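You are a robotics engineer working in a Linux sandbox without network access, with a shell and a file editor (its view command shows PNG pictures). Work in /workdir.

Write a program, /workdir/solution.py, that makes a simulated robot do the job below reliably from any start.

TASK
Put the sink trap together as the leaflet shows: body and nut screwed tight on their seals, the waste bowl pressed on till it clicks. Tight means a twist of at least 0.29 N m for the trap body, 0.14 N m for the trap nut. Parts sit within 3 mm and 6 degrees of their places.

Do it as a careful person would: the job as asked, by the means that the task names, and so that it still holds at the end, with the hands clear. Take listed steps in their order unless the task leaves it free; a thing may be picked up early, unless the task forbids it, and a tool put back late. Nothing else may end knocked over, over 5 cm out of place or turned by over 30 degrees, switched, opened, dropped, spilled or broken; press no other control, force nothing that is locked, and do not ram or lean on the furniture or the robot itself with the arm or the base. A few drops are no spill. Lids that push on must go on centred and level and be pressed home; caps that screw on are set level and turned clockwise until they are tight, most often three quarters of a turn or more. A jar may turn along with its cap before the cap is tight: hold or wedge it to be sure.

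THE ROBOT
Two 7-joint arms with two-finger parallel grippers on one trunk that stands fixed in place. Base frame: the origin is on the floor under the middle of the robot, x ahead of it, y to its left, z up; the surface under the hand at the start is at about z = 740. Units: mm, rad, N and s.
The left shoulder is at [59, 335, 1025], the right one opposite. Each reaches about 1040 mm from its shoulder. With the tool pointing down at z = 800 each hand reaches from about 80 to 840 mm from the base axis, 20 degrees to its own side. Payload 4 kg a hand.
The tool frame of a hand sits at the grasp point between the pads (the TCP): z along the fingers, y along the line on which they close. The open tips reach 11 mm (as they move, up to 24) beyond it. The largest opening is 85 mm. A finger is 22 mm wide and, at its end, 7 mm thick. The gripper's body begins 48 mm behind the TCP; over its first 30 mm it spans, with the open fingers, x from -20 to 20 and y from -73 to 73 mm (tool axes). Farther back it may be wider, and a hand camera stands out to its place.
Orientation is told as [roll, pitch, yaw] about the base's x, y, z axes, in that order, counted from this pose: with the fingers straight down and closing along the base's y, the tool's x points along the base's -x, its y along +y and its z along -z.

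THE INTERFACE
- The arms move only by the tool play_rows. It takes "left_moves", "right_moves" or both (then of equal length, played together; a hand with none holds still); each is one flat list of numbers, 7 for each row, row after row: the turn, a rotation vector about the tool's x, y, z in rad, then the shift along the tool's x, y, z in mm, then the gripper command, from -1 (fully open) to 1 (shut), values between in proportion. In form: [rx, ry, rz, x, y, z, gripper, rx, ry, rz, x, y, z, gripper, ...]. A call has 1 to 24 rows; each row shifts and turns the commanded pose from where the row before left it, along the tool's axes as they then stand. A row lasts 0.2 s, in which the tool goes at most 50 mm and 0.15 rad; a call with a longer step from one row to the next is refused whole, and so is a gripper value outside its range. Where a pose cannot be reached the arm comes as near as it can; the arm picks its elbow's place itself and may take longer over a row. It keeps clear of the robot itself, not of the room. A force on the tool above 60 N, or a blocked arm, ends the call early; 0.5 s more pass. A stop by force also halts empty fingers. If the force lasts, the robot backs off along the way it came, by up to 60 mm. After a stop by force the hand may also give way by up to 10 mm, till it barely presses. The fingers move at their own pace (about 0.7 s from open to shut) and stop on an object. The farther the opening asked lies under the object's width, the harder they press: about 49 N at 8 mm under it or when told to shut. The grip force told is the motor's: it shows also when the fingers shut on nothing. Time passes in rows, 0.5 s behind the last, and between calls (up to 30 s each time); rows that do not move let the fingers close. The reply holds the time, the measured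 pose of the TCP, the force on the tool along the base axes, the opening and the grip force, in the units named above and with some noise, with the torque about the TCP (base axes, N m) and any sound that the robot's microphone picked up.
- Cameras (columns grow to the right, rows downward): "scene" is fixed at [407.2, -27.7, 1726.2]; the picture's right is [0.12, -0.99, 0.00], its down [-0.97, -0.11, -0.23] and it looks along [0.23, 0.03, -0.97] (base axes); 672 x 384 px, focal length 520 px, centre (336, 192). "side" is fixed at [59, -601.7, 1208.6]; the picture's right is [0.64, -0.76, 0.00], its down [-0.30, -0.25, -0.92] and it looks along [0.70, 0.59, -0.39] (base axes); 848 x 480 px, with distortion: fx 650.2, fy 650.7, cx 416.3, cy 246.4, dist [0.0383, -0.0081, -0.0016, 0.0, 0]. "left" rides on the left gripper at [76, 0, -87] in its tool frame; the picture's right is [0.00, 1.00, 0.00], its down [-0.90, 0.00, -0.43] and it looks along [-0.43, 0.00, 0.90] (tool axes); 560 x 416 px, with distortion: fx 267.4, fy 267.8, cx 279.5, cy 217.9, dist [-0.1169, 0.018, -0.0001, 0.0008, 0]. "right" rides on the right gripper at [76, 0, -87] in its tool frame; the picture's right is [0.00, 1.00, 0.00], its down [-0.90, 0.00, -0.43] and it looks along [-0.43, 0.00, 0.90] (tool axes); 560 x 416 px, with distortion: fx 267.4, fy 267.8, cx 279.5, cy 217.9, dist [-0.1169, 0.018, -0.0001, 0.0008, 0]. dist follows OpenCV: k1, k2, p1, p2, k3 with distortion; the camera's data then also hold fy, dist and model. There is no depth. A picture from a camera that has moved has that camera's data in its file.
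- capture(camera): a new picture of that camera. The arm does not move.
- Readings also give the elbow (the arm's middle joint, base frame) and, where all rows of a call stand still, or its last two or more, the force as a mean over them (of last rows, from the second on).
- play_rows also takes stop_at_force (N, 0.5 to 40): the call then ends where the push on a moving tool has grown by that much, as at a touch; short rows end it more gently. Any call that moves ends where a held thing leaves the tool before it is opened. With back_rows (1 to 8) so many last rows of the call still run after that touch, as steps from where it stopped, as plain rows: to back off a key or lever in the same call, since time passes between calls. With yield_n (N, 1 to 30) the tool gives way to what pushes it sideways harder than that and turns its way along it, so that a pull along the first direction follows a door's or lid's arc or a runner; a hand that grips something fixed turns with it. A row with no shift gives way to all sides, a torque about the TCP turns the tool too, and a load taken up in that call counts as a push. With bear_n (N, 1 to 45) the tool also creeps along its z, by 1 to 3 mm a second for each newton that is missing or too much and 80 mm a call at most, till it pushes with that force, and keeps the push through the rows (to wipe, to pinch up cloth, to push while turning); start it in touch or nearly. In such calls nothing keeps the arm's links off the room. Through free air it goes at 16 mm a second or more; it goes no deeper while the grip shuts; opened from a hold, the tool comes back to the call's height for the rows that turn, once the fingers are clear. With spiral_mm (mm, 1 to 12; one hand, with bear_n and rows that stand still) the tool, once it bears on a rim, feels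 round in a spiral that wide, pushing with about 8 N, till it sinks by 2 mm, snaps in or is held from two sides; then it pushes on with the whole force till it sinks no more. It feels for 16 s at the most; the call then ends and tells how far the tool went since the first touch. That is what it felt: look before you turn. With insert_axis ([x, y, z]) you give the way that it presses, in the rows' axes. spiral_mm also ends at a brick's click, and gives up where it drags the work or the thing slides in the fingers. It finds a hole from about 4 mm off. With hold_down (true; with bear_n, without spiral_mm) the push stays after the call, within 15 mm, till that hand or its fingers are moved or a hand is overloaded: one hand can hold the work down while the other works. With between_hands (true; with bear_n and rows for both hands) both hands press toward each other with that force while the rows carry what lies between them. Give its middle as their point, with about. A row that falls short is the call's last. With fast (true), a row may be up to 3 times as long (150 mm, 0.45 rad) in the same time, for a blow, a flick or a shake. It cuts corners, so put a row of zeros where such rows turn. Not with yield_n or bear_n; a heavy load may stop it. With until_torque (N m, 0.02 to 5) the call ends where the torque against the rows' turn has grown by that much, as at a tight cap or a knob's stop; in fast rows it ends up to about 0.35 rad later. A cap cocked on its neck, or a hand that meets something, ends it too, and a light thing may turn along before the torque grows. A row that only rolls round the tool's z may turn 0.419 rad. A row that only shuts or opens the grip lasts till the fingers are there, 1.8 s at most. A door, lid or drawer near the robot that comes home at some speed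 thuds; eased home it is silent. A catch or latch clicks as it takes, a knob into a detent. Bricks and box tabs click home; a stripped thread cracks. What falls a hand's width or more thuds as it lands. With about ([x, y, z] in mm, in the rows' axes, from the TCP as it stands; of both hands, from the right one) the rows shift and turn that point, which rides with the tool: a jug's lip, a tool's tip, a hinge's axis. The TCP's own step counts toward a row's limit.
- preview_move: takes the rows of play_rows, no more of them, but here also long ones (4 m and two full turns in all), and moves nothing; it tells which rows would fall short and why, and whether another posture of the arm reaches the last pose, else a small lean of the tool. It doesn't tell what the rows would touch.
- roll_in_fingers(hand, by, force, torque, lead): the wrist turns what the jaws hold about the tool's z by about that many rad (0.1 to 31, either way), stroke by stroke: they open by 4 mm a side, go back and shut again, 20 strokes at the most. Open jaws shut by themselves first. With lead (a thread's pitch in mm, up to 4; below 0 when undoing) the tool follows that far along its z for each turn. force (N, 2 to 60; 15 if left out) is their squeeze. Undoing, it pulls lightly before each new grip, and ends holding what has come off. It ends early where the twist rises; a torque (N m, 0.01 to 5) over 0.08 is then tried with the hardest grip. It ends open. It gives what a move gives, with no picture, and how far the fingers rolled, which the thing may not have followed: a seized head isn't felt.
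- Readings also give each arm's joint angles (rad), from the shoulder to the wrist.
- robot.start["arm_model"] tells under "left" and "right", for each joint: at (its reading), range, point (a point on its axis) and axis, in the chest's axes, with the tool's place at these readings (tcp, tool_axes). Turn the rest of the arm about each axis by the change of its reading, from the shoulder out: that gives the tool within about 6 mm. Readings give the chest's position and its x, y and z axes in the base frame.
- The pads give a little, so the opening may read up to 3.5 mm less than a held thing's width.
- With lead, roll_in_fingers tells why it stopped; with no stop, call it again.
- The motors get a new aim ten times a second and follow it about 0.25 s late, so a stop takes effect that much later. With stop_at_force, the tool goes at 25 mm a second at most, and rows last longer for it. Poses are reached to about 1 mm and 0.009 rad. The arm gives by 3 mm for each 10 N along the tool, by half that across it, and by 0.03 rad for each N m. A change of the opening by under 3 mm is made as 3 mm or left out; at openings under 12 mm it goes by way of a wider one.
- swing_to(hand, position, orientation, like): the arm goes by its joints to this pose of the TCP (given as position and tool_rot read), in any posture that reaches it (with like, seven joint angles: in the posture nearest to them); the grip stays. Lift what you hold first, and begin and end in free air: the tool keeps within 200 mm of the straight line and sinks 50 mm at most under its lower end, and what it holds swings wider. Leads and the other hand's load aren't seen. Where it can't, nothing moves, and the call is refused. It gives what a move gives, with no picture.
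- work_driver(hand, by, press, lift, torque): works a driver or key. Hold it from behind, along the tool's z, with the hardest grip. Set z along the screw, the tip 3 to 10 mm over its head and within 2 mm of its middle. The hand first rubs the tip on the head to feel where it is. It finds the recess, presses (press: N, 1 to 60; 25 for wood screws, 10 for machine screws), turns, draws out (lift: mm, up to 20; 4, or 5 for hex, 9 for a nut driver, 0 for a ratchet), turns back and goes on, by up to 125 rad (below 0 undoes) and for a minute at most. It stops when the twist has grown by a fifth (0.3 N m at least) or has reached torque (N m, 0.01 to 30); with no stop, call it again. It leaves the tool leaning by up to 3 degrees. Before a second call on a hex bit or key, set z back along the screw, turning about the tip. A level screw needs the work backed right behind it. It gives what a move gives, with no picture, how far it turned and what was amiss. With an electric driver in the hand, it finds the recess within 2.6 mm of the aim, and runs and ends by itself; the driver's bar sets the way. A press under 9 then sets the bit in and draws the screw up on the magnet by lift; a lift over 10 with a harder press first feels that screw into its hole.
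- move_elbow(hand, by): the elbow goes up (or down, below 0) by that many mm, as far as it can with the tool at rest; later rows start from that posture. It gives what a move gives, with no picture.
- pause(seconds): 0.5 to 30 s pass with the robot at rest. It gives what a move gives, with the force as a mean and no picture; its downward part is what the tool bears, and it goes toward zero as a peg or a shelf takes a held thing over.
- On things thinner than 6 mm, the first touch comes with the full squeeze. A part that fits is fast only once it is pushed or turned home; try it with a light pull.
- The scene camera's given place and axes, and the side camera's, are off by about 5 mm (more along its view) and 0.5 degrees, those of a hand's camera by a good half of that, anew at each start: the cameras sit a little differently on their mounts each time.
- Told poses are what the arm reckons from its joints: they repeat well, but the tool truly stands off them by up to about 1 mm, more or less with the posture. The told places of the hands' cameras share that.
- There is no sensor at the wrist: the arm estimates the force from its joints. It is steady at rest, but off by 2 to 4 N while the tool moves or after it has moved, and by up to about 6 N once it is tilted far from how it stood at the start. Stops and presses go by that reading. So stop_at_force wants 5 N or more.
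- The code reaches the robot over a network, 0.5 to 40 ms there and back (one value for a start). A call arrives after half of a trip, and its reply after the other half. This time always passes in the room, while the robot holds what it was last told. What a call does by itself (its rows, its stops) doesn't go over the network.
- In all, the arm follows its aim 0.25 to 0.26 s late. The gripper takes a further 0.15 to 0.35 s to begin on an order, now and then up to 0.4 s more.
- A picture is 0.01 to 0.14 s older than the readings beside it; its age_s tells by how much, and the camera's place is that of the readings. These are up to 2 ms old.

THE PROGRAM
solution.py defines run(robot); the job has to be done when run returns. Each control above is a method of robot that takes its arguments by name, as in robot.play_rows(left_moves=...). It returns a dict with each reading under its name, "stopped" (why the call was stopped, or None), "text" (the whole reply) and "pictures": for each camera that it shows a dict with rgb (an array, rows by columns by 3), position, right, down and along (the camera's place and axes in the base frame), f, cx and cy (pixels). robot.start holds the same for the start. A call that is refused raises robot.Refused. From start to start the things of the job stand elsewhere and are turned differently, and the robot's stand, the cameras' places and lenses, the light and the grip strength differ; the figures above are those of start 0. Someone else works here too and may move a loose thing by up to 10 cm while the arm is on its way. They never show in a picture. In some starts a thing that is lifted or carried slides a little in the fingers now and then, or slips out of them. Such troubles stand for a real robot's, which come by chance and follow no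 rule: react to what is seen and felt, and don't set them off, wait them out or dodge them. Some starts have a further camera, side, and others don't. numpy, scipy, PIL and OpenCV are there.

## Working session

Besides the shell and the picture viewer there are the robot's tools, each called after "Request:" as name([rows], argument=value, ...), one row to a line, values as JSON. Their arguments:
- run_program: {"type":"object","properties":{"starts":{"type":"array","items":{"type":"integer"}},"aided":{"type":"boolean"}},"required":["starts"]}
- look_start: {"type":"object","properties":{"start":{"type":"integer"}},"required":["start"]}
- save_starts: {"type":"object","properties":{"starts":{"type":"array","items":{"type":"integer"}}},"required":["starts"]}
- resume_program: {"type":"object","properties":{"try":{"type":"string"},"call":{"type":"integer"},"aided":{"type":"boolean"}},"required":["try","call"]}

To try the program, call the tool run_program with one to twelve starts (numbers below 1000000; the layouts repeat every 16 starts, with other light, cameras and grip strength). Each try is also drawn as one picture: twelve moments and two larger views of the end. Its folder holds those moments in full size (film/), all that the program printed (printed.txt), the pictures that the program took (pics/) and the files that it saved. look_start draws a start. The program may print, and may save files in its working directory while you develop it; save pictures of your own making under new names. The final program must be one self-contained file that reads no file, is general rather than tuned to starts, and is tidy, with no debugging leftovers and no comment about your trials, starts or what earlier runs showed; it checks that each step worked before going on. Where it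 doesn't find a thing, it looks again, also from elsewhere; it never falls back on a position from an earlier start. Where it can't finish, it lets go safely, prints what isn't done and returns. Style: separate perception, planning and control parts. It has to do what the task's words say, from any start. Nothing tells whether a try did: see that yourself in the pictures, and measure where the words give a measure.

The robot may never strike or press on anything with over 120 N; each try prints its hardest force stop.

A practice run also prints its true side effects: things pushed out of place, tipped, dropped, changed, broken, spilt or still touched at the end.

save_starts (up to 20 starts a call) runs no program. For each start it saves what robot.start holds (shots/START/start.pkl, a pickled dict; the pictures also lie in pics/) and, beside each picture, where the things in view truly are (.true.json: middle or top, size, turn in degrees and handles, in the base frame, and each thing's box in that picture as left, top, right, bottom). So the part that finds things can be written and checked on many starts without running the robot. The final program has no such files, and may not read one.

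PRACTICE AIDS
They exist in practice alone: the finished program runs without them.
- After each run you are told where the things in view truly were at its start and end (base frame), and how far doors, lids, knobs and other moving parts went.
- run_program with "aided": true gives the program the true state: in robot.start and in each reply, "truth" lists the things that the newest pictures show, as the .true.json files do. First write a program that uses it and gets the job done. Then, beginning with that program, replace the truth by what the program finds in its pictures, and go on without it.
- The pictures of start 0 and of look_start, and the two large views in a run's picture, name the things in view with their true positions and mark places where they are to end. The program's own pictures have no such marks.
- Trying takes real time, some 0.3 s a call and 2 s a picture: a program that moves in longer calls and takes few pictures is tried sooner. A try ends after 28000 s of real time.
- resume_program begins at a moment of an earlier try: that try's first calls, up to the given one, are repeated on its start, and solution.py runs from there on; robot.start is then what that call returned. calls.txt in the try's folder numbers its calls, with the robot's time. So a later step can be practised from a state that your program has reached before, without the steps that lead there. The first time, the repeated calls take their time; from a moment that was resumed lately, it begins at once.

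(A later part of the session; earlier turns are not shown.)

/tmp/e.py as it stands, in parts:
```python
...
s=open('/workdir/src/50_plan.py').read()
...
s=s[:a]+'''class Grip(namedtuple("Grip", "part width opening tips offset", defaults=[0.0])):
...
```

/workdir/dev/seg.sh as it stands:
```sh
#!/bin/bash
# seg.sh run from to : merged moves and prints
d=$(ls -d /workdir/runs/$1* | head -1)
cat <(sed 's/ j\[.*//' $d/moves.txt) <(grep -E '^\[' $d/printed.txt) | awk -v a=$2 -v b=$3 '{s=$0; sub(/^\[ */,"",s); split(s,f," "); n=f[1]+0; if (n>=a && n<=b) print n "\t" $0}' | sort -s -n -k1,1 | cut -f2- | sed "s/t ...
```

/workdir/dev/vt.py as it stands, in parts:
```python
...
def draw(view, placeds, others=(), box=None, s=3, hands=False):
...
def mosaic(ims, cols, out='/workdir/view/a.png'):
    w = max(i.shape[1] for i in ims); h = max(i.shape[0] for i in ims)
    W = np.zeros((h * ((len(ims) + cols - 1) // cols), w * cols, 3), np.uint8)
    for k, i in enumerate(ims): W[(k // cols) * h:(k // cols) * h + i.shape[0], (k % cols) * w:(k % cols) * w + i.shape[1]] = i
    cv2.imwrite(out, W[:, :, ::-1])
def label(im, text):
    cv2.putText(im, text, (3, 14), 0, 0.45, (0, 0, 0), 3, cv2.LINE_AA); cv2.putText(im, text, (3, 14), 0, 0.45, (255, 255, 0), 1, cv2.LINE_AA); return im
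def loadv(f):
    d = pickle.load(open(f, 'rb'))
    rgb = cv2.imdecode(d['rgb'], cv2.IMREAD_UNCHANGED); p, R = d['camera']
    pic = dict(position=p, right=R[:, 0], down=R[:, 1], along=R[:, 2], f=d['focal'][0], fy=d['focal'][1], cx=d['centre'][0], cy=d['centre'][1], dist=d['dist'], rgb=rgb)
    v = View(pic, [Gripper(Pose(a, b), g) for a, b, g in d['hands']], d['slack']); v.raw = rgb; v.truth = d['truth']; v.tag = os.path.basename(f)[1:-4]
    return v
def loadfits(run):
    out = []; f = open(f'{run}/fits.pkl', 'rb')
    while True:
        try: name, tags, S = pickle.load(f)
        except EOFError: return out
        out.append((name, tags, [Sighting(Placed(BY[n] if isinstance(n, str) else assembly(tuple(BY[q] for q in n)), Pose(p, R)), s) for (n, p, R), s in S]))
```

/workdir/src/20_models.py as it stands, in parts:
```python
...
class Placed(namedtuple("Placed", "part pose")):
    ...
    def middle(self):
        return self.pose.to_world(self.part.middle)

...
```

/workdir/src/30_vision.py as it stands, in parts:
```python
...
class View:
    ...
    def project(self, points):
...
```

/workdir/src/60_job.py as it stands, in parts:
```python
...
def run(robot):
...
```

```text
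[608  932.9]   _and_load 607r,608l 1.0s: trap 0.54 [419.5   1.6 739.9] tilt0.0 sp-77 err[-0.5 -0.4 -0.1] tt0 || stopper 0.50 [419.6   1.5 954.5] tilt1.2 err[ 5.2  0.5 -2.6] tt2
[611  935.2]   _and_load 610r,611l 1.0s: trap 0.53 [419.5   1.7 740. ] tilt0.0 sp-75 err[-0.5 -0.3  0. ] tt0 || stopper 0.50 [419.6   1.9 944.4] tilt1.3 err[ 4.3 -0.1 -1.7] tt2
[618  944.5]   and_rider 617r,618l 1.0s: trap 0.55 [419.8   1.5 740. ] tilt0.0 sp-74 err[-0.2 -0.5  0. ] tt0 || stopper 0.47 [419.9   1.4 931.6] tilt0.2 err[-0.2 -1.6  5.5] tt0
[618  944.5] TROUBLE the waste stopper is not in its place
fit stopper: the waste stopper is not in its place
Not done: fit stopper, stand clear
real 1631 cpu 58 pics 159
  T trap cup [420.0, 2.0, 767.0] [740.0, 794.0] tilt 0;  T cup seal [420.0, 0.0, 779.0] [776.0, 781.0] tilt 0;  T trap body [417.0, -12.0, 818.0] [781.0, 855.0] tilt 0;  T dip pipe [419.0, 2.0, 861.0] [811.0, 911.0] tilt 0;  T pipe seal [420.0, 1.0, 858.0] [855.0, 861.0] tilt 0;  T trap nut [420.0, 2.0, 854.0] [843.0, 865.0] tilt 0;  T waste bowl [419.0, 2.0, 916.0] [895.0, 937.0] tilt 0;  T waste strainer [420.0, 2.0, 932.0] [923.0, 940.0] tilt 0;  T waste stopper [420.0, 3.0, 942.0] [926.0, 958.0] tilt 0;

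start 10: the program ran to its end; ended at 1036 s after 699 calls; force stops 0; side effects: trap stopper is still touched; picture: runs/038_start10/film.png
truly, at the start (base frame, mm): trap cup middle [583.0, 48.0, 767.0], turned 84.0 degrees; cup seal middle [600.0, 188.0, 754.0], turned -98.0 degrees; dip pipe middle [697.0, 161.0, 794.0], turned -98.0 degrees; pipe seal middle [614.0, 283.0, 755.0], turned -98.0 degrees; waste strainer middle [682.0, -200.0, 752.0], turned -84.0 degrees; waste stopper middle [597.0, -304.0, 760.0], turned -84.0 degrees; trap body middle [703.0, 255.0, 781.0], turned -98.0 degrees; trap nut middle [587.0, -208.0, 755.0], turned -84.0 degrees; waste bowl middle [692.0, -291.0, 765.0], turned -84.0 degrees; parts tray middle [640.0, -251.0, 746.0], turned -84.0 degrees; parts tray middle [655.0, 229.0, 746.0], turned -98.0 degrees
truly, at the end (base frame, mm): trap cup middle [419.0, 4.0, 767.0], turned 86.0 degrees; cup seal middle [420.0, 3.0, 779.0], turned -99.0 degrees; dip pipe middle [419.0, 4.0, 861.0], turned -105.0 degrees; pipe seal middle [419.0, 3.0, 858.0], turned -104.0 degrees; waste strainer middle [425.0, 5.0, 960.0], turned 18.0 degrees; waste stopper middle [420.0, 5.0, 970.0], turned 17.0 degrees; trap body middle [417.0, -10.0, 818.0], turned -98.0 degrees; trap nut middle [419.0, 4.0, 854.0], turned -93.0 degrees; waste bowl middle [419.0, 4.0, 916.0], turned -82.0 degrees; parts tray middle [655.0, 229.0, 746.0], turned -98.0 degrees; parts tray middle [640.0, -250.0, 746.0], turned -84.0 degrees
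stopper 0.43 [423.2  16.7 956.8] tilt25.5 err[1.2 5.1 1.2] tt0
[648  967.2]   _and_load 647r,648l 1.0s: trap 0.56 [418.    5.  739.8] tilt0.0 sp-98 err[-1.   1.  -0.2] tt0 || stopper 0.37 [417.    4.7 956.2] tilt0.6 err[-6.8 -0.3  1.1] tt25
[655  972.2]   _and_load 654r,655l 1.1s: trap 0.57 [418.1   4.8 739.8] tilt0.0 sp-98 err[-0.9  0.8 -0.2] tt0 || stopper 0.31 [415.2   5.3 946.4] tilt0.4 err[-9.7  0.3  3.3] tt26
[655  972.2] TROUBLE the waste stopper does not sit in the fingers as it should
fit stopper: the waste stopper does not sit in the fingers as it should
[662  985.6] ===== fit_stopper
[664  987.5]   find_near 664r 0.0s: stopper 0.53 [ 399.5 -140.8  740.7] tilt0.0 err[ 4.5  0.2 -2.4] tt1
[668  993.1]   find_near 668r 0.0s: stopper 0.50 [ 400.3 -140.1  738.2] tilt0.0 err[ 5.3  0.9 -4.9] tt1
[674  998.7]   d_in_hand 674r 0.0s: stopper 0.40 [ 389.6 -140.2  763.3] tilt16.6 err[-1.9 -0.2 -0.4] tt0
[677 1003.7]   _and_load 676r,677l 1.0s: trap 0.54 [418.6   5.  740.1] tilt0.0 sp-99 err[-0.4  1.   0.1] tt0 || stopper 0.30 [424.3   5.3 944.1] tilt0.3 err[  4.3   0.3 -11. ] tt16
[677 1003.7] TROUBLE the waste stopper does not sit in the fingers as it should
fit stopper: the waste stopper does not sit in the fingers as it should
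[684 1017.9] ===== fit_stopper
[686 1019.2]   find_near 686r 0.0s: stopper 0.51 [ 392.5 -141.   740.6] tilt0.0 err[ 4.5 -0.  -2.5] tt0
[690 1024.9]   find_near 690r 0.0s: stopper 0.54 [ 392.  -140.6  737.8] tilt0.0 err[ 4.   0.4 -5.3] tt0
[696 1030.9]   d_in_hand 696r 0.1s: stopper 0.49 [ 381.1 -140.6  765.9] tilt17.6 err[-2.1  0.4  1.1] tt0
[699 1035.6]   _and_load 698r,699l 1.1s: trap 0.56 [418.3   5.  739.9] tilt0.0 sp-98 err[-0.7  1.  -0.1] tt0 || stopper 0.33 [422.9   5.6 943.9] tilt4.9 err[  4.3   0.5 -10.2] tt18
[699 1035.6] TROUBLE the waste stopper does not sit in the fingers as it should
fit stopper: the waste stopper does not sit in the fingers as it should
Not done: fit stopper, stand clear
real 1696 cpu 52 pics 161
  T trap cup [419.0, 4.0, 767.0] [740.0, 794.0] tilt 0;  T cup seal [420.0, 3.0, 779.0] [776.0, 781.0] tilt 0;  T trap body [417.0, -10.0, 818.0] [781.0, 855.0] tilt 0;  T dip pipe [419.0, 4.0, 861.0] [811.0, 911.0] tilt 0;  T pipe seal [419.0, 3.0, 858.0] [855.0, 861.0] tilt 0;  T trap nut [419.0, 4.0, 854.0] [843.0, 865.0] tilt 0;  T waste bowl [419.0, 4.0, 916.0] [895.0, 937.0] tilt 0;  T waste strainer [425.0, 5.0, 960.0] [941.0, 979.0] tilt 18;  T waste stopper [420.0, 5.0, 970.0] [947.0, 992.0] tilt 18;

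start 11: the program ran to its end; ended at 364 s after 243 calls; force stops 0; side effects: none; picture: runs/038_start11/film.png
truly, at the start (base frame, mm): trap cup middle [652.0, 49.0, 767.0], turned -21.0 degrees; cup seal middle [647.0, 170.0, 754.0], turned -95.0 degrees; dip pipe middle [745.0, 147.0, 794.0], turned -95.0 degrees; pipe seal middle [655.0, 265.0, 755.0], turned -95.0 degrees; waste strainer middle [738.0, -168.0, 752.0], turned -84.0 degrees; waste stopper middle [651.0, -271.0, 760.0], turned -84.0 degrees; trap body middle [746.0, 242.0, 781.0], turned -95.0 degrees; trap nut middle [642.0, -175.0, 755.0], turned -84.0 degrees; waste bowl middle [747.0, -259.0, 765.0], turned -84.0 degrees; parts tray middle [699.0, 213.0, 746.0], turned -95.0 degrees
truly, at the end (base frame, mm): trap cup middle [420.0, -1.0, 767.0], turned -10.0 degrees; cup seal middle [420.0, 0.0, 779.0], turned -83.0 degrees; dip pipe middle [745.0, 147.0, 794.0], turned -95.0 degrees; pipe seal middle [655.0, 265.0, 755.0], turned -95.0 degrees; waste strainer middle [738.0, -168.0, 752.0], turned -84.0 degrees; waste stopper middle [651.0, -271.0, 760.0], turned -84.0 degrees; trap body middle [420.0, -15.0, 818.0], turned -89.0 degrees; trap nut middle [642.0, -175.0, 755.0], turned -84.0 degrees; waste bowl middle [747.0, -259.0, 765.0], turned -84.0 degrees; parts tray middle [699.0, 213.0, 746.0], turned -95.0 degrees; parts tray middle [694.0, -218.0, 746.0], turned -84.0 degrees; leaflet middle [952.0, -12.0, 873.0], turned -83.0 degrees
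r 0.9s: trap 0.78 [423.7  -0.5 739.9] tilt0.0 err[ 0.7  0.5 -0.1] tt0 || body 0.68 [423.7  -0.8 788. ] tilt0.3 sp22 err[0.3 0.4 0. ] tt0
[137  198.2]   and_rider 136l,137r 0.9s: trap 0.69 [425.4  -1.5 740.1] tilt0.0 err[ 0.4 -0.5  0.1] tt0 || body 0.67 [425.5  -1.6 786.1] tilt0.2 sp141 err[-0.   0.1  0.1] tt0
[148  218.9]   and_rider 147l,148r 0.9s: trap 0.74 [427.4  -3.2 740.1] tilt0.0 err[ 0.4 -1.2  0.1] tt0 || body 0.66 [427.5  -3.2 784. ] tilt0.3 sp-100 err[ 0.1 -0.4  0. ] tt0
[159  239.5]   and_rider 158l,159r 0.9s: trap 0.74 [429.1  -5.3 740.2] tilt0.0 err[ 0.1 -0.3  0.2] tt0 || body 0.68 [429.   -5.2 782.1] tilt0.3 sp20 err[-0.3 -0.4  0.1] tt0
[170  259.9]   and_rider 169l,170r 0.9s: trap 0.68 [430.   -9.1 740. ] tilt0.0 err[-0.  -0.1 -0. ] tt0 || body 0.66 [429.9  -9.2 781.1] tilt0.6 sp140 err[-0.4 -0.1  0.1] tt0
[183  282.2]   and_rider 182l,183r 0.9s: trap 0.72 [432.1 -11.9 740.1] tilt0.0 err[ 0.1 -0.9  0.1] tt0 || body 0.63 [432.2 -11.8 780.9] tilt0.2 sp-101 err[ 0.5 -1.  -0.1] tt0
[184  284.2] ===== tighten_body
[189  287.7]   find_near 188l,189r 0.3s: trap 0.69 [431.6 -10.7 740.1] tilt0.0 sp-101 err[-0.4  0.3  0.1] tt0
[200  305.4]   find_near 199l,200r 0.3s: trap 0.66 [433. -14. 740.] tilt0.0 sp115 err[ 0.  0. -0.] tt0
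The trap body is tight: 0.56 N m.
[220  331.9] ===== turn_spout_away
[224  333.8]   find_near 223l,224r 0.3s: trap 0.66 [432.7 -13.6 740.2] tilt0.0 sp115 err[-0.3  0.4  0.2] tt0
[235  351.1]   find_near 234l,235r 0.3s: trap 0.68 [419.4  -0.6 739.8] tilt0.0 sp-89 err[-0.6  0.4 -0.2] tt0
[238  357.1] ===== fit_pipe
[240  360.9] TROUBLE the left hand does not reach where it should
fit pipe: the left hand does not reach where it should
fit pipe: the left hand does not reach where it should
fit pipe: the left hand does not reach where it should
fit pipe: the left hand does not reach where it should
Not done: fit pipe, fit pipe seal, fit nut, fit bowl, fit strainer, fit stopper, stand clear
real 552 cpu 24 pics 53
  T trap cup [420.0, -1.0, 767.0] [740.0, 794.0] tilt 0;  T cup seal [420.0, 0.0, 779.0] [776.0, 781.0] tilt 0;  T trap body [420.0, -15.0, 818.0] [781.0, 855.0] tilt 0;  T dip pipe [745.0, 147.0, 794.0] [744.0, 844.0] tilt 0;  T pipe seal [655.0, 265.0, 755.0] [752.0, 758.0] tilt 0;  T trap nut [642.0, -175.0, 755.0] [744.0, 766.0] tilt 0;  T waste bowl [747.0, -259.0, 765.0] [744.0, 786.0] tilt 0;  T waste strainer [738.0, -168.0, 752.0] [744.0, 761.0] tilt 0;  T waste stopper [651.0, -271.0, 760.0] [744.0, 776.0] tilt 0;

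start 12: the program ran to its end; ended at 820 s after 521 calls; force stops 0; side effects: trap stopper is still touched; picture: runs/038_start12/film.png
truly, at the start (base frame, mm): trap cup middle [613.0, 18.0, 767.0], turned 59.0 degrees; cup seal middle [576.0, 193.0, 754.0], turned -109.0 degrees; dip pipe middle [666.0, 147.0, 794.0], turned -109.0 degrees; pipe seal middle [608.0, 284.0, 755.0], turned -109.0 degrees; waste strainer middle [694.0, -211.0, 752.0], turned -103.0 degrees; waste stopper middle [579.0, -281.0, 760.0], turned -103.0 degrees; trap body middle [690.0, 238.0, 781.0], turned -109.0 degrees; trap nut middle [600.0, -188.0, 755.0], turned -103.0 degrees; waste bowl middle [673.0, -301.0, 765.0], turned -103.0 degrees; parts tray middle [638.0, 222.0, 746.0], turned -109.0 degrees; parts tray middle [637.0, -245.0, 746.0], turned -103.0 degrees; leaflet middle [892.0, 92.0, 873.0], turned -87.0 degrees
truly, at the end (base frame, mm): trap cup middle [406.0, -30.0, 767.0], turned 86.0 degrees; cup seal middle [407.0, -30.0, 779.0], turned -83.0 degrees; dip pipe middle [406.0, -30.0, 861.0], turned -109.0 degrees; pipe seal middle [407.0, -30.0, 858.0], turned -110.0 degrees; waste strainer middle [411.0, 0.0, 973.0], turned -99.0 degrees; waste stopper middle [412.0, 1.0, 983.0], turned -100.0 degrees; trap body middle [408.0, -43.0, 818.0], turned -84.0 degrees; trap nut middle [406.0, -30.0, 854.0], turned -102.0 degrees; waste bowl middle [406.0, -30.0, 916.0], turned -104.0 degrees; parts tray middle [638.0, 222.0, 746.0], turned -109.0 degrees; parts tray middle [637.0, -244.0, 746.0], turned -103.0 degrees
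r: the waste stopper is not in its place
[464  746.9] ===== fit_stopper
[467  747.6]   and_rider 466r,467l 1.3s: trap 0.58 [422.3  -0.3 739.9] tilt0.0 sp-83 err[ 0.3 -0.3 -0.1] tt0 || stopper 0.49 [423.4  -0.6 929.2] tilt0.9 err[ 1.2 -1.5  3.1] tt0
[474  755.7]   d_in_hand 474r 0.1s: stopper 0.41 [424.5  -0.3 955.7] tilt1.1 err[ 2.2 -0.4  6.6] tt0
[477  756.7]   _and_load 476r,477l 1.0s: trap 0.16 [430.7   0.6 740.1] tilt0.0 sp-82 err[23.7 25.6  0.1] tt0 || stopper 0.38 [425.9  -0.1 944.6] tilt1.4 err[ 5.6 -1.2 -3.5] tt1
[477  756.7] TROUBLE the trap is not where it was
fit stopper: the trap is not where it was
[484  771.2] ===== fit_stopper
[486  772.0]   find_near 486r 0.0s: stopper 0.61 [ 383.4 -140.1  738.8] tilt0.0 err[ 1.4 -0.1 -4.3] tt0
[490  777.5]   find_near 490r 0.0s: stopper 0.60 [ 387.3 -140.   739.7] tilt0.0 err[ 5.3  0.  -3.4] tt0
[496  783.6]   d_in_hand 496r 0.1s: stopper 0.50 [ 392.5 -139.6  752. ] tilt0.1 err[ 10.6  -0.7 -13.1] tt0
[499  788.4]   _and_load 498r,499l 1.0s: trap 0.17 [413.5  -9.  739.9] tilt0.0 sp-79 err[ 5.5 19.  -0.1] tt0 || stopper 0.35 [424.7  -0.1 947.1] tilt0.3 err[ 14.8  -0.2 -20. ] tt1
[499  788.4] TROUBLE the trap is not where it was
fit stopper: the trap is not where it was
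[506  802.7] ===== fit_stopper
[508  803.6]   find_near 508r 0.0s: stopper 0.67 [ 375.1 -141.   740.1] tilt0.0 err[ 1.1  0.  -3. ] tt0
[512  809.3]   find_near 512r 0.0s: stopper 0.60 [ 379.1 -140.6  740. ] tilt0.0 err[ 5.1  0.4 -3.1] tt0
[518  815.4]   d_in_hand 518r 0.0s: stopper 0.50 [ 385.3 -140.   751.4] tilt0.2 err[ 11.2  -1.  -12.7] tt0
[521  820.0]   _and_load 520r,521l 1.0s: trap 0.15 [430.1  -1.  740.1] tilt0.0 sp-83 err[24.1 29.   0.1] tt0 || stopper 0.33 [426.1  -0.1 947.3] tilt0.3 err[ 14.2  -1.1 -19.8] tt0
[521  820.0] TROUBLE the waste stopper does not sit in the fingers as it should
fit stopper: the waste stopper does not sit in the fingers as it should
Not done: fit stopper, stand clear
real 1443 cpu 46 pics 123
  T trap cup [406.0, -30.0, 767.0] [740.0, 794.0] tilt 0;  T cup seal [407.0, -30.0, 779.0] [776.0, 781.0] tilt 0;  T trap body [408.0, -43.0, 818.0] [781.0, 855.0] tilt 0;  T dip pipe [406.0, -30.0, 861.0] [811.0, 911.0] tilt 0;  T pipe seal [407.0, -30.0, 858.0] [855.0, 861.0] tilt 0;  T trap nut [406.0, -30.0, 854.0] [843.0, 865.0] tilt 0;  T waste bowl [406.0, -30.0, 916.0] [895.0, 937.0] tilt 0;  T waste strainer [411.0, 0.0, 973.0] [964.0, 981.0] tilt 0;  T waste stopper [412.0, 1.0, 983.0] [967.0, 999.0] tilt 0;
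```

```bash
cd /workdir; for s in 0 1 2 3 4 6 7 8 9 10 11 12; do echo "== $s"; grep -E "TROUBLE|   !|tight:" runs/038_start$s/printed.txt | grep -v "stopper" | sed -E 's/; the commanded.*measured one//; s/\[[-0-9., ]+\] F/F/; s/stopped in row [0-9]+ \((left|right) hand\)://' | awk '{k=$0; gsub(/[-0-9.]+/,"",k); if (k!=p) print; p=k}' | cut -c1-150 | head -12; done
```

```text
== 0
The trap body is tight: 0.60 N m.
   ! [402  667.0] roll r n0 {'by': 9.0, 'force': 20, 'lead': 3.0, 'torque': 0.2} [419.1, -0.8, 871.9] F[-0.6, -0.4, -0.2] T-0.07 g73.4 the twist at th
The trap nut is tight: 0.38 N m.
   ! [447  732.9] play r n8 {'bear_n': 24} [417.9, 0.6, 959.7] F[-2.7, -3.0, 23.9] T0.01 g43.6  heard: snap
   ! [448  733.7] play r n4  [417.4, 0.6, 959.6] F[-0.8, -0.1, 1.2] T-0.11 g45.4  the held thing left the tool 
== 1
   ! [147  186.3] play l n2  [419.1, 1.4, 811.9] F[-0.1, 0.5, 2.2] T0.13 g51.2  the held thing left the tool 
[150  189.5] TROUBLE the cup seal does not go down to its seat
   ! [173  215.9] play l n2  [418.3, 1.9, 811.0] F[0.4, -0.2, 0.8] T0.11 g51.2  the held thing left the tool 
[213  261.0] TROUBLE the cup seal does not go down to its seat
   ! [225  274.7] play l n2  [417.2, 1.2, 808.9] F[-1.4, 0.2, 1.6] T0.05 g51.2  the held thing left the tool 
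[278  336.8] TROUBLE the cup seal does not go down to its seat
   ! [291  351.4] play l n2  [416.8, -0.8, 806.2] F[0.6, -0.5, 1.0] T0.17 g51.2  the held thing left the tool 
[351  417.2] TROUBLE the cup seal does not go down to its seat
== 2
[144  192.2] TROUBLE the cup seal does not go down to its seat
   ! [182  236.3] play l n2  [420.1, -5.9, 802.9] F[0.7, 0.3, 0.7] T0.04 g51.2  the held thing left the tool 
[204  258.1] TROUBLE the cup seal does not go down to its seat
The trap body is tight: 0.61 N m.
   ! [485  767.0] roll r n0 {'by': 9.0, 'force': 20, 'lead': 3.0, 'torque': 0.2} [420.6, -1.7, 872.6] F[1.4, -0.6, 0.1] T0.24 g73.2 the twist at the w
The trap nut is tight: 0.35 N m.
[505  798.7] TROUBLE the waste bowl is no longer where it was
   ! [545  845.8] play r n8 {'bear_n': 32} [421.4, -1.0, 959.1] F[-1.3, -5.0, 31.7] T0.2 g43.2  heard: snap
   ! [546  846.7] play r n4  [421.5, -1.1, 959.0] F[1.2, -0.2, 1.0] T0.08 g45.2  the held thing left the tool 
== 3
[106  148.3] TROUBLE the trap body is no longer where it was
The trap body is tight: 0.54 N m.
[348  511.3] TROUBLE the left hand does not come free
   ! [400  680.5] roll r n0 {'by': 9.0, 'force': 20, 'lead': 3.0, 'torque': 0.2} [418.5, -1.7, 873.4] F[-0.2, 1.0, 1.2] T0.0 g74.1 the twist at the wr
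The trap nut is tight: 0.63 N m.
   ! [454  755.5] play r n8 {'bear_n': 32} [418.9, -0.5, 959.0] F[-2.7, -2.9, 32.7] T0.17 g43.9  heard: snap
[491  803.9] TROUBLE the right hand does not reach where it should
== 4
The trap body is tight: 0.55 N m.
[365  534.0] TROUBLE the pipe seal does not go down to its seat
   ! [420  703.7] roll r n0 {'by': 9.0, 'force': 20, 'lead': 3.0, 'torque': 0.2} [420.2, -1.5, 870.8] F[1.6, 1.8, 1.7] T0.02 g74.0 the twist at the wr
The trap nut is tight: 0.42 N m.
   ! [478  785.7] play r n8 {'bear_n': 39} [420.9, -1.6, 958.7] F[-2.3, -2.6, 38.0] T0.33 g44.0  heard: snap
   ! [479  787.0] play r n4  [420.9, -2.0, 959.1] F[0.3, 1.5, 4.0] T0.12 g42.2  the held thing left the tool 
== 6
   ! [ 77  125.5] play l n16  [424.8, 25.4, 833.8] F[1.4, 0.3, -0.9] T-0.13 g0.0  the held thing left the tool 
[ 77  125.5] TROUBLE the cup seal slipped out of the fingers
[ 93  147.9] TROUBLE the fingers came down on the cup seal
[103  161.2] TROUBLE the fingers came down on the cup seal
== 7
[ 61   85.3] TROUBLE the cup did not stay put while the camera was checked against it
[203  255.2] TROUBLE the cup seal does not go down to its seat
   ! [342  419.3] play l n2  [417.4, -4.2, 805.2] F[1.7, 0.3, -0.9] T0.05 g51.3  the held thing left the tool 
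[388  475.3] TROUBLE the cup seal does not go down to its seat
== 8
[ 44   62.9] TROUBLE the cup did not stay put while the camera was checked against it
[101  112.4] TROUBLE the cup did not stay put while the camera was checked against it
== 9
[ 61   84.3] TROUBLE the cup did not stay put while the camera was checked against it
The trap body is tight: 0.55 N m.
   ! [385  552.2] play l n2  [420.9, -0.8, 887.6] F[0.9, 0.9, -0.5] T0.07 g33.9  the held thing left the tool 
   ! [433  716.6] roll r n0 {'by': 9.0, 'force': 20, 'lead': 3.0, 'torque': 0.2} [419.7, 1.3, 872.7] F[2.4, -1.8, -0.9] T0.1 g73.1 the twist at the wr
The trap nut is tight: 0.42 N m.
   ! [482  784.2] play r n8 {'bear_n': 32} [420.8, 1.2, 958.8] F[-1.2, -8.8, 33.6] T0.03 g43.5  heard: snap
   ! [483  785.5] play r n4  [420.3, 1.1, 958.6] F[1.8, -2.3, -1.0] T0.0 g45.5  the held thing left the tool 
== 10
[148  191.4] TROUBLE the cup seal does not go down to its seat
   ! [205  258.9] play l n2  [416.4, -8.2, 809.0] F[0.0, 0.0, -0.4] T-0.08 g51.2  the held thing left the tool 
[207  261.5] TROUBLE the cup seal does not go down to its seat
The trap body is tight: 0.55 N m.
   ! [517  794.9] roll r n0 {'by': 9.0, 'force': 20, 'lead': 3.0, 'torque': 0.2} [418.6, 1.9, 872.3] F[1.5, -1.8, 0.8] T-0.09 g73.2 the twist at the w
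The trap nut is tight: 0.46 N m.
   ! [569  864.4] play r n8 {'bear_n': 24} [418.3, 4.7, 959.2] F[-0.8, -3.9, 23.5] T-0.15 g44.4  heard: snap
   ! [570  865.1] play r n4  [418.2, 4.7, 959.2] F[0.2, -1.7, 2.4] T-0.15 g45.2  the held thing left the tool 
== 11
The trap body is tight: 0.56 N m.
[240  360.9] TROUBLE the left hand does not reach where it should
== 12
The trap body is tight: 0.53 N m.
   ! [291  418.9] play l n2  [420.2, -0.5, 888.7] F[-0.5, -0.5, -0.5] T-0.22 g33.9  the held thing left the tool 
   ! [339  582.8] roll r n0 {'by': 9.0, 'force': 20, 'lead': 3.0, 'torque': 0.2} [421.5, -1.3, 874.2] F[-3.4, 0.9, -0.2] T0.15 g73.3 the twist at the 
The trap nut is tight: 0.35 N m.
   ! [392  658.0] play r n8 {'bear_n': 24} [421.8, -0.3, 958.3] F[-5.0, -1.8, 23.1] T0.05 g44.1  heard: snap
   ! [393  659.2] play r n4  [420.9, -0.7, 975.0] F[-2.9, 0.8, -1.5] T-0.04 g45.6  the held thing left the tool 
[477  756.7] TROUBLE the trap is not where it was
```

```bash
cd /workdir; dev/seg.sh 038_start7 100 135 190; cat > /tmp/a.py <<'E'
exec(open('/workdir/dev/vt.py').read())
ims=[]
def add(run,ns,r=(75,50)):
    F=loadfits('runs/'+run)
    for n in ns:
        v=loadv(f'runs/{run}/v{n}.pkl'); S=[S for _,t,S in F if n in t][-1]
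        p=S[-1].placed
        uv=v.project(p.middle[None])[0]; rr=r[0] if n[-1]=='l' else r[1]
        box=(uv[0]-rr,uv[1]-rr,2*rr,2*rr)
        ims.append(label(draw(v,[p],[s.placed for s in S[:-1]],box=box,s=380/(2*rr)),run[-2:]+' '+n))
if __name__=='__main__':
    add('038_start7',['378l','379r']); add('038_start1',['341l','342r'])
    mosaic(ims,4)
E
python3 /tmp/a.py
```

```text
[100  136.3] play l n16  [419.4, -2.1, 889.0] [0.001, 0.002, 0.0] F[1.2, -1.5, 0.6] T0.12 g84.1  
[101  136.3]   find_near 101l 0.1s: cup 0.72 [421.7   0.4 739.8] tilt0.0 err[ 0.7 -0.6 -0.2] tt0
[102  137.2] play l n1  [419.3, -2.0, 889.5] [0.0, 0.002, 0.0] F[1.2, -1.4, 0.6] T0.13 g84.1  
[103  137.9] play l n1  [421.3, 0.0, 889.8] [0.0, 0.002, 0.0] F[0.4, -1.3, 0.9] T0.07 g84.1  
[104  137.9]   find_near 104l 0.1s: cup 0.73 [421.4  -1.4 741.9] tilt0.0 err[ 0.4 -2.4  1.9] tt0
[105  139.5] play l n5  [492.2, -1.0, 834.7] [0.0, -0.002, 0.0] F[-0.9, -0.4, 0.4] T0.05 g84.1  
[107  140.9] play l n4  [421.8, -1.8, 830.3] [0.0, -0.005, 0.0] F[0.5, -0.2, 0.0] T0.02 g84.1  
[109  142.7] play l n5  [421.3, -2.0, 830.6] [0.004, 0.002, 1.499] F[1.6, 0.4, -0.8] T-0.01 g84.1  
[110  143.4] play l n1  [421.4, -1.7, 830.5] [0.003, 0.002, 1.498] F[1.5, 0.5, -1.0] T0.03 g84.1  
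[112  145.2] play l n5  [421.8, -2.0, 829.7] [0.004, 0.002, 3.004] F[1.4, -1.2, 0.9] T-0.08 g84.1  
[113  145.9] play l n1  [421.5, -0.6, 829.9] [0.002, 0.0, 2.997] F[2.5, -1.1, 1.4] T-0.01 g84.1  
[115  148.5] play l n9  [421.4, -1.6, 830.8] [-0.004, -0.005, -0.003] F[-1.2, 0.7, -0.7] T0.02 g84.1  
[115  148.5]   calibrate [2.21, -1.28, 3.37] [-0.06, 0.01, 0.03] 0.65
[116  149.6] paus r n0 {'seconds': 0.5} [480.0, -250.0, 999.9] [-0.002, 0.003, -0.002] F[-0.5, 0.1, -1.7] T-0.07 g84.1  
[116  149.6] ===== fit_cup_seal
[117  150.8] play r n3  [450.0, -250.9, 999.8] [0.003, -0.002, 0.0] F[-0.7, 1.9, -0.9] T-0.07 g84.1  
[118  154.4] swin r n0  [420.2, -240.6, 979.6] [-0.002, 1.265, -1.572] F[-0.9, 1.0, -1.4] T0.09 g84.1  
[119  156.3] play r n7  [421.6, -115.0, 831.6] [0.027, 1.429, -1.543] F[0.0, 0.2, -0.2] T0.43 g84.1  
[120  159.6] play l n13  [596.5, 171.2, 889.9] [0.005, -0.002, 0.0] F[-1.1, -0.6, 0.5] T0.03 g84.1  
[121  159.6]   find_near 121l 0.0s: seal 0.89 [597.5 173.4 752.9] tilt0.0 err[-0.5  0.4  1.3] tt0
[122  161.4] play l n1  [596.4, 170.8, 890.1] [0.005, -0.002, 0.0] F[-1.2, -0.7, 0.4] T0.02 g18.3  
[123  162.6] play l n3  [597.3, 199.3, 890.7] [0.005, -0.004, 0.0] F[2.2, -1.7, 1.1] T0.0 g18.3  
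[124  166.7] play l n18 {saf: 10.0} [596.9, 199.4, 802.5] [-0.002, 0.0, 0.0] F[0.4, -0.9, 0.5] T0.04 g18.3  
[125  166.7]   find_near 125l 0.0s: seal 0.80 [597.6 173.6 752.6] tilt0.0 err[-0.4  0.6  0.9] tt0
[126  167.5] play l n1  [597.4, 199.3, 802.4] [-0.002, 0.0, 0.0] F[1.2, -0.9, 0.7] T-0.03 g18.3  
[127  169.1] play l n5 {saf: 7.0} [596.8, 199.6, 777.4] [0.0, 0.007, 0.0] F[0.3, -0.5, 3.1] T0.09 g18.3  
[128  169.8] play l n1  [597.9, 199.1, 777.5] [0.0, 0.007, 0.0] F[0.5, 0.1, 0.8] T0.08 g18.3  
[129  171.1] play l n1  [597.8, 199.1, 777.5] [-0.002, -0.002, 0.0] F[0.2, -1.9, 1.4] T-0.02 g5.5  
[130  172.4] play l n4  [597.5, 199.6, 789.7] [-0.002, -0.002, 0.0] F[2.0, 1.1, -1.7] T-0.05 g5.5  
[131  176.4] play l n17  [421.7, 24.3, 833.7] [0.002, 0.003, 0.001] F[1.1, 0.8, 0.0] T0.05 g5.5  
[133  176.4]   _and_load 132l,133r 0.2s: trap 0.71 [421.6   0.6 739.8] tilt0.0 err[ 0.6 -0.4 -0.2] tt0 || seal 0.78 [422.1  -2.1 807.9] tilt0.4 err[ 0.1 -0.1 -0.7] tt0
[134  177.8] play l n3  [421.2, 26.8, 824.2] [-0.002, -0.004, 0.002] F[-0.3, -2.4, 0.5] T0.15 g5.5  
```

View /workdir/view/a.png

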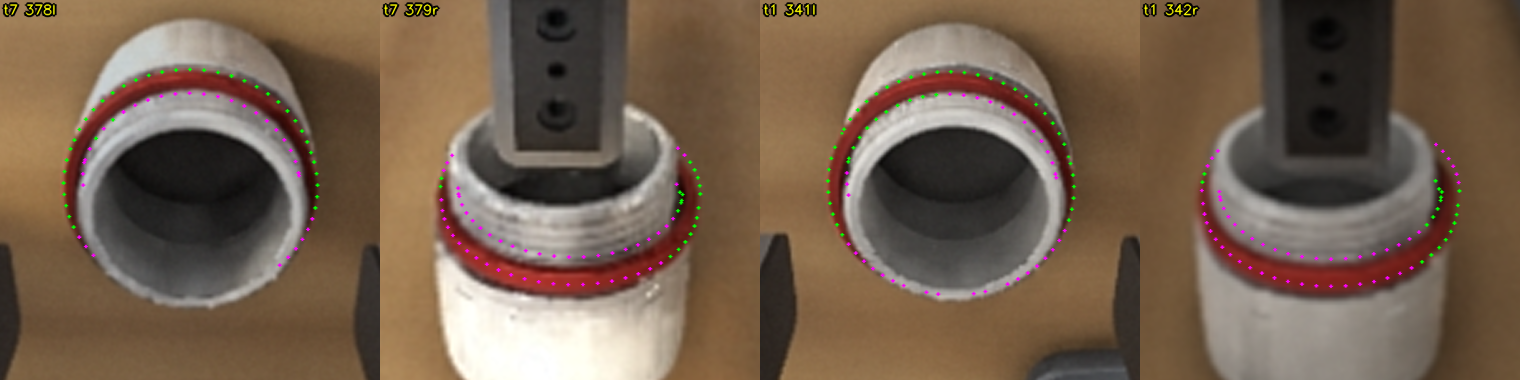

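```bash
cd /workdir; dev/seg.sh 038_start7 137 185 190 | grep -v " n1  " | sed -E 's/trap 0\.[0-9]+ \[[^]]*\] tilt0.0 //' ; for s in 0 3 4 9 11 12 2 10; do echo == $s; grep "and_rider.*seal" runs/038_start$s/printed.txt | sed -E 's/.*\|\| seal//' | awk '{printf "%s |", $0; }' | sed -E 's/\[ *[-0-9.]+ +[-0-9.]+ +([0-9.]+) *\]/\1/g; s/err//g' | cut -c1-420; echo; done
```

```text
[137  179.7] play l n5 {saf: 5.0} [421.7, 26.6, 818.6] [-0.002, -0.004, 0.002] F[1.2, -1.6, 2.7] T0.05 g5.5  
[139  182.3] play l n4  [421.6, 26.7, 841.5] [-0.002, -0.004, 0.002] F[1.0, -1.5, -1.2] T0.0 g18.0  
[141  182.3]   and_rider 140l,141r 0.3s: err[ 0.4  0.2 -0.2] tt0 || seal 0.79 [421.8  -4.7 788.6] tilt5.6 err[-0.2  0.1 -0. ] tt5
[144  186.4] play l n5  [420.6, -6.8, 820.6] [0.002, 0.0, 0.026] F[0.2, -0.8, -0.2] T0.02 g50.8  
[151  193.0] play l n10 {saf: 12.0} [421.5, -6.3, 813.4] [0.005, -0.003, 0.028] F[1.5, 0.5, 2.2] T-0.05 g50.8 stopped in row 8 TOUCH
[152  196.5] play l n15 {'bear_n': 12.0} [421.6, -6.6, 812.5] [-0.003, -0.005, 0.026] F[1.0, -0.2, 12.1] T0.04 g51.6  
[153  197.4] play l n2  [421.3, -5.9, 812.6] [-0.003, 0.002, 0.026] F[0.6, -1.6, 1.1] T0.03 g51.3  
[154  198.4] play l n2  [421.4, -7.1, 818.5] [-0.004, -0.005, 0.026] F[-0.5, -0.7, -1.6] T0.02 g50.8  
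[156  200.4] play l n2  [421.8, -6.4, 834.1] [-0.004, -0.005, 0.026] F[0.7, -0.2, -0.2] T-0.02 g62.9  
[158  200.4]   and_rider 157l,158r 0.3s: err[-0.1 -0.5 -0.1] tt0 || seal 0.75 [421.6  -4.9 787. ] tilt0.3 err[-0.4 -0.9  0.4] tt1
[161  204.0] play l n3  [420.1, -5.2, 818.2] [-0.003, -0.005, 0.0] F[1.0, -1.8, 1.2] T0.11 g50.8  
[163  206.9] play l n9 {saf: 12.0} [421.1, -6.3, 812.6] [0.004, -0.002, 0.0] F[1.2, 0.5, 2.3] T0.0 g51.3 stopped in row 8 TOUCH
[164  210.4] play l n15 {'bear_n': 12.0} [421.1, -6.5, 811.8] [0.004, -0.004, 0.0] F[-0.9, 2.1, 13.0] T0.02 g51.9  
[165  211.3] play l n2  [421.0, -5.4, 812.8] [0.004, -0.002, 0.0] F[1.5, -0.1, 0.3] T0.1 g50.8  
[166  212.3] play l n2  [420.9, -6.8, 817.3] [0.005, -0.002, 0.0] F[-0.4, 0.2, -1.0] T-0.07 g50.8  
[168  214.3] play l n2  [421.7, -6.4, 834.5] [0.004, -0.002, 0.0] F[-0.8, 0.6, -1.5] T-0.02 g62.9  
[170  214.3]   and_rider 169l,170r 0.3s: err[-0.1 -0.2 -0.2] tt0 || seal 0.74 [421.6  -4.7 786.6] tilt1.0 err[-0.4  0.3 -0. ] tt0
[172  216.9] play l n3  [421.0, -5.6, 818.3] [0.005, -0.002, 0.0] F[0.1, -0.2, 0.4] T0.1 g50.8  
[173  219.1] play l n9 {saf: 12.0} [420.7, -6.6, 811.4] [0.005, -0.002, 0.0] F[0.0, -0.3, 1.4] T0.0 g50.8 stopped in row 8 TOUCH
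[174  222.6] play l n15 {'bear_n': 12.0} [420.9, -6.5, 810.9] [0.002, -0.005, 0.0] F[-2.4, -0.7, 11.8] T-0.01 g51.9  
[175  223.6] play l n2  [420.8, -5.8, 811.1] [0.002, -0.004, 0.0] F[1.6, -2.5, 2.4] T-0.03 g51.3  
[176  224.5] play l n2  [421.1, -6.1, 816.5] [0.005, -0.002, 0.0] F[0.0, 0.1, -1.6] T-0.06 g50.8  
[178  226.6] play l n2  [420.5, -6.3, 833.8] [-0.002, -0.002, 0.0] F[0.8, 0.3, 0.1] T-0.13 g62.9  
[180  226.6]   and_rider 179l,180r 0.3s: err[ 0.6 -0.5 -0.1] tt0 || seal 0.67 [421.8  -4.2 785.3] tilt0.5 err[ 0.8 -0.2 -0.3] tt1
[182  229.1] play l n3  [420.3, -4.9, 818.6] [-0.002, 0.0, -0.002] F[0.4, -0.7, 1.7] T0.1 g50.8  
== 0
 0.80 787.7 tilt5.0 0.1 tt5 | 0.69 782.6 tilt2.0 [ 0.1  0.1 -0.1] tt0 | 0.69 779.4 tilt1.5 [-0.2  0.  -0.2] tt0 | 0.72 778. tilt1.2 0.3 tt1 | 0.69 776.3 tilt1.0 [-0.7  0.1 -0.3] tt1 | 0.76 909.3 tilt0.6 [ 0.2 -0.5 -0.9] tt0 | 0.76 854.2 tilt1.3 [-0.7 -0.1 -1. ] tt0 |

== 3
 0.79 788.9 tilt4.1 0.3 tt4 | 0.61 774.9 tilt1.1 [-1.1 -0.1 -1.7] tt0 | 0.78 909. tilt1.0 [ 0.1  0.3 -1.2] tt1 | 0.72 854. tilt2.2 [ 0.5 -0.2 -1.2] tt0 | 0.72 854. tilt2.1 [ 0.4 -0.1 -1.2] tt0 |

== 4
 0.84 788.6 tilt4.1 [-0.1 -0.5 -0.1] tt4 | 0.64 776.3 tilt2.5 [-0.4 -0.9 -0.3] tt0 | 0.64 909.3 tilt1.2 [-0.3 -0.7 -0.9] tt0 | 0.66 856. tilt3.6 0.8 tt0 | 0.68 855.8 tilt3.3 0.6 tt0 | 0.66 855.9 tilt3.2 0.7 tt0 | 0.67 855.9 tilt3.5 0.7 tt0 | 0.66 856. tilt3.7 0.8 tt0 | 0.72 854.5 tilt1.9 [ 0.3 -1.1 -0.7] tt0 |

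== 9
 0.68 775.7 tilt2.9 [-0.4 -0.3 -0.9] tt0 | 0.62 776.4 tilt2.6 [ 0.2 -0.6 -0.3] tt0 | 0.81 909.3 tilt0.0 [-0.2 -0.4 -0.9] tt1 | 0.73 865.7 tilt4.0 0.4 tt1 | 0.75 854.3 tilt1.8 [-0.6  0.2 -0.9] tt0 |

== 11
 0.59 775.2 tilt2.4 [-0.8  1.  -1.4] tt0 |

== 12
 0.70 775.7 tilt2.5 [-0.2 -0.2 -0.9] tt0 | 0.75 908.4 tilt3.1 [ 0.4 -0.2 -0.8] tt3 | 0.72 854.2 tilt1.4 [-0.4 -0.  -1. ] tt0 |

== 2
 0.79 788.5 tilt4.5 [ 0.7  0.2 -0.1] tt4 | 0.66 784. tilt2.4 [-0.2 -0.1 -0.6] tt1 | 0.55 781.5 tilt2.0 [ 0.4 -0.2 -0.1] tt0 | 0.58 780.2 tilt3.0 [ 0.1 -0.6 -0.4] tt0 | 0.62 779.1 tilt0.3 [-0.   0.1 -0.5] tt0 | 0.57 778.1 tilt4.0 [ 0.9 -0.6 -1.6] tt0 | 0.57 780.1 tilt3.3 0.4 tt0 | 0.61 779.5 tilt2.3 [-0.1 -0.4 -0.1] tt0 | 0.60 778.5 tilt2.4 [ 0.5  0.4 -0.1] tt0 | 0.61 778. tilt3.1 0.4 tt0 | 0.63 778.2 tilt3.5 0.5 tt0 

== 10
 0.78 789.5 tilt4.2 [-0.5 -0.5 -0.2] tt4 | 0.71 784.6 tilt0.8 [-0.8 -0.3 -0. ] tt1 | 0.72 783.6 tilt1.3 [-0.7 -0.6 -0. ] tt1 | 0.65 782.3 tilt0.8 0.6 tt0 | 0.65 782. tilt1.2 0.4 tt0 | 0.67 781.2 tilt1.3 [-0.3  0.  -0.5] tt0 | 0.64 781.5 tilt1.5 [-0.5  0.1 -0.1] tt0 | 0.65 780.4 tilt1.6 [-1.   0.  -0.2] tt0 | 0.64 780.3 tilt2.0 [-0.2 -0.2 -0.3] tt0 | 0.65 779.5 tilt1.6 [-0.5 -0.2 -0.2] tt0 | 0.64 778.8 tilt1.1 0.2 tt0
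```

```bash
cd /workdir; f() { dev/seg.sh $1 $2 $3 190 | grep -E "saf|bear|rider" | sed -E 's/trap 0\.[0-9]+ \[[^]]*\] tilt0.0 //; s/\[[-0-9., ]+\] F/F/; s/stopped in//' ; echo; }; f 035_start0 78 93; f 035_start3 78 95; f 038_start3 80 102;  f 038_start0 82 125; f 038_start11 78 95; f 038_start9 115 150
```

```text
[ 88  122.4] play l n11 {saf: 7.0} [419.5, -0.3, 797.7] F[-0.6, -0.3, 0.7] T0.05 g58.0  
[ 92  124.9]   and_rider 091l,092r 0.4s: err[-1.  -0.4  0. ] tt0 || seal 0.67 [419.3  -0.3 775.6] tilt1.4 err[-0.7 -0.3 -1. ] tt0

[ 86  123.8] play l n11 {saf: 7.0} [419.9, -0.8, 799.6] F[0.7, -0.2, 1.0] T0.02 g57.5  
[ 90  126.3]   and_rider 089l,090r 0.5s: err[ 0.2  0.4 -0. ] tt0 || seal 0.70 [418.7  -0.5 790. ] tilt0.0 err[-0.3  0.5 -0.6] tt1

[ 84  121.6] play l n5 {saf: 5.0} [419.8, 26.3, 818.1] F[-0.2, -1.7, 1.1] T0.09 g5.4  
[ 88  124.0]   and_rider 087l,088r 0.3s: err[0.2 0.1 0.1] tt0 || seal 0.79 [419.5  -4.7 788.9] tilt4.1 err[0.5 0.2 0.3] tt4
[ 92  130.5] play l n10 {saf: 12.0} [420.2, -7.0, 805.3] F[-1.3, -0.7, 7.0] T0.01 g51.3  
[ 93  134.0] play l n15 {'bear_n': 12.0} [419.9, -7.0, 801.5] F[-2.6, 0.4, 11.5] T0.06 g51.7  
[ 99  138.1]   and_rider 098l,099r 0.3s: err[ 0.3 -0.2 -0. ] tt0 || seal 0.61 [418.9  -6.1 774.9] tilt1.1 err[-1.1 -0.1 -1.7] tt0

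[ 85  117.5] play l n4 {saf: 5.0} [419.9, 25.4, 818.5] F[-0.5, -0.5, 1.1] T-0.24 g5.8  
[ 89  120.0]   and_rider 088l,089r 0.3s: err[-0.8 -0.5 -0.1] tt0 || seal 0.80 [418.4   0.4 787.7] tilt5.0 err[-0.6 -0.8  0.1] tt5
[ 93  126.0] play l n10 {saf: 12.0} [420.1, -0.5, 811.8] F[0.5, -1.9, -0.1] T-0.09 g50.8  row 9 TOUCH
[ 94  129.5] play l n15 {'bear_n': 12.0} [419.9, -0.7, 808.2] F[2.3, -0.1, 10.8] T-0.11 g51.5  
[100  133.7]   and_rider 099l,100r 0.3s: err[-0.5 -0.7 -0. ] tt0 || seal 0.69 [418.2   0.1 782.6] tilt2.0 err[ 0.1  0.1 -0.1] tt0
[105  140.1] play l n9 {saf: 12.0} [419.0, -0.1, 807.1] F[-1.1, 0.3, 11.0] T-0.12 g51.5  
[106  143.6] play l n15 {'bear_n': 12.0} [419.2, -0.8, 804.8] F[0.6, 1.0, 11.2] T-0.07 g51.5  
[112  147.8]   and_rider 111l,112r 0.3s: err[-0.2 -0.8 -0.1] tt0 || seal 0.69 [417.8  -1.  779.4] tilt1.5 err[-0.2  0.  -0.2] tt0
[115  152.7] play l n9 {saf: 12.0} [417.3, -0.1, 804.5] F[-1.6, 0.7, 8.1] T-0.11 g51.5  
[116  156.2] play l n15 {'bear_n': 12.0} [417.8, -0.4, 803.0] F[-1.8, 1.3, 11.7] T-0.08 g51.5  
[122  160.4]   and_rider 121l,122r 0.3s: err[-0.1 -0.7 -0.1] tt0 || seal 0.72 [418.1  -0.9 778. ] tilt1.2 err[0.1 0.1 0.3] tt1

[ 83  119.1] play l n4 {saf: 5.0} [422.6, 26.7, 818.0] F[1.6, 0.0, -0.2] T0.08 g5.7  
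[ 87  121.5]   and_rider 086l,087r 0.3s: err[-0.9  0.9 -0.1] tt0 || seal 0.59 [422.3   2.1 775.2] tilt2.4 err[-0.8  1.  -1.4] tt0
[ 93  131.8] play l n9 {saf: 10.0} [747.0, 254.4, 849.9] F[0.4, -0.7, 0.2] T0.02 g58.0  

[131  186.4] play l n18 {saf: 10.0} [546.5, 293.4, 801.7] F[0.2, -0.4, 0.8] T0.15 g18.0  
[134  188.9] play l n5 {saf: 7.0} [547.0, 293.8, 777.8] F[0.2, 0.1, 2.6] T0.05 g18.0  
[144  199.7] play l n4 {saf: 5.0} [421.2, 25.2, 818.3] F[1.4, -0.3, 1.5] T0.17 g5.5  
[148  202.1]   and_rider 147l,148r 0.3s: err[-0.6 -0.2 -0. ] tt0 || seal 0.68 [421.7  -6.2 775.7] tilt2.9 err[-0.4 -0.3 -0.9] tt0
```

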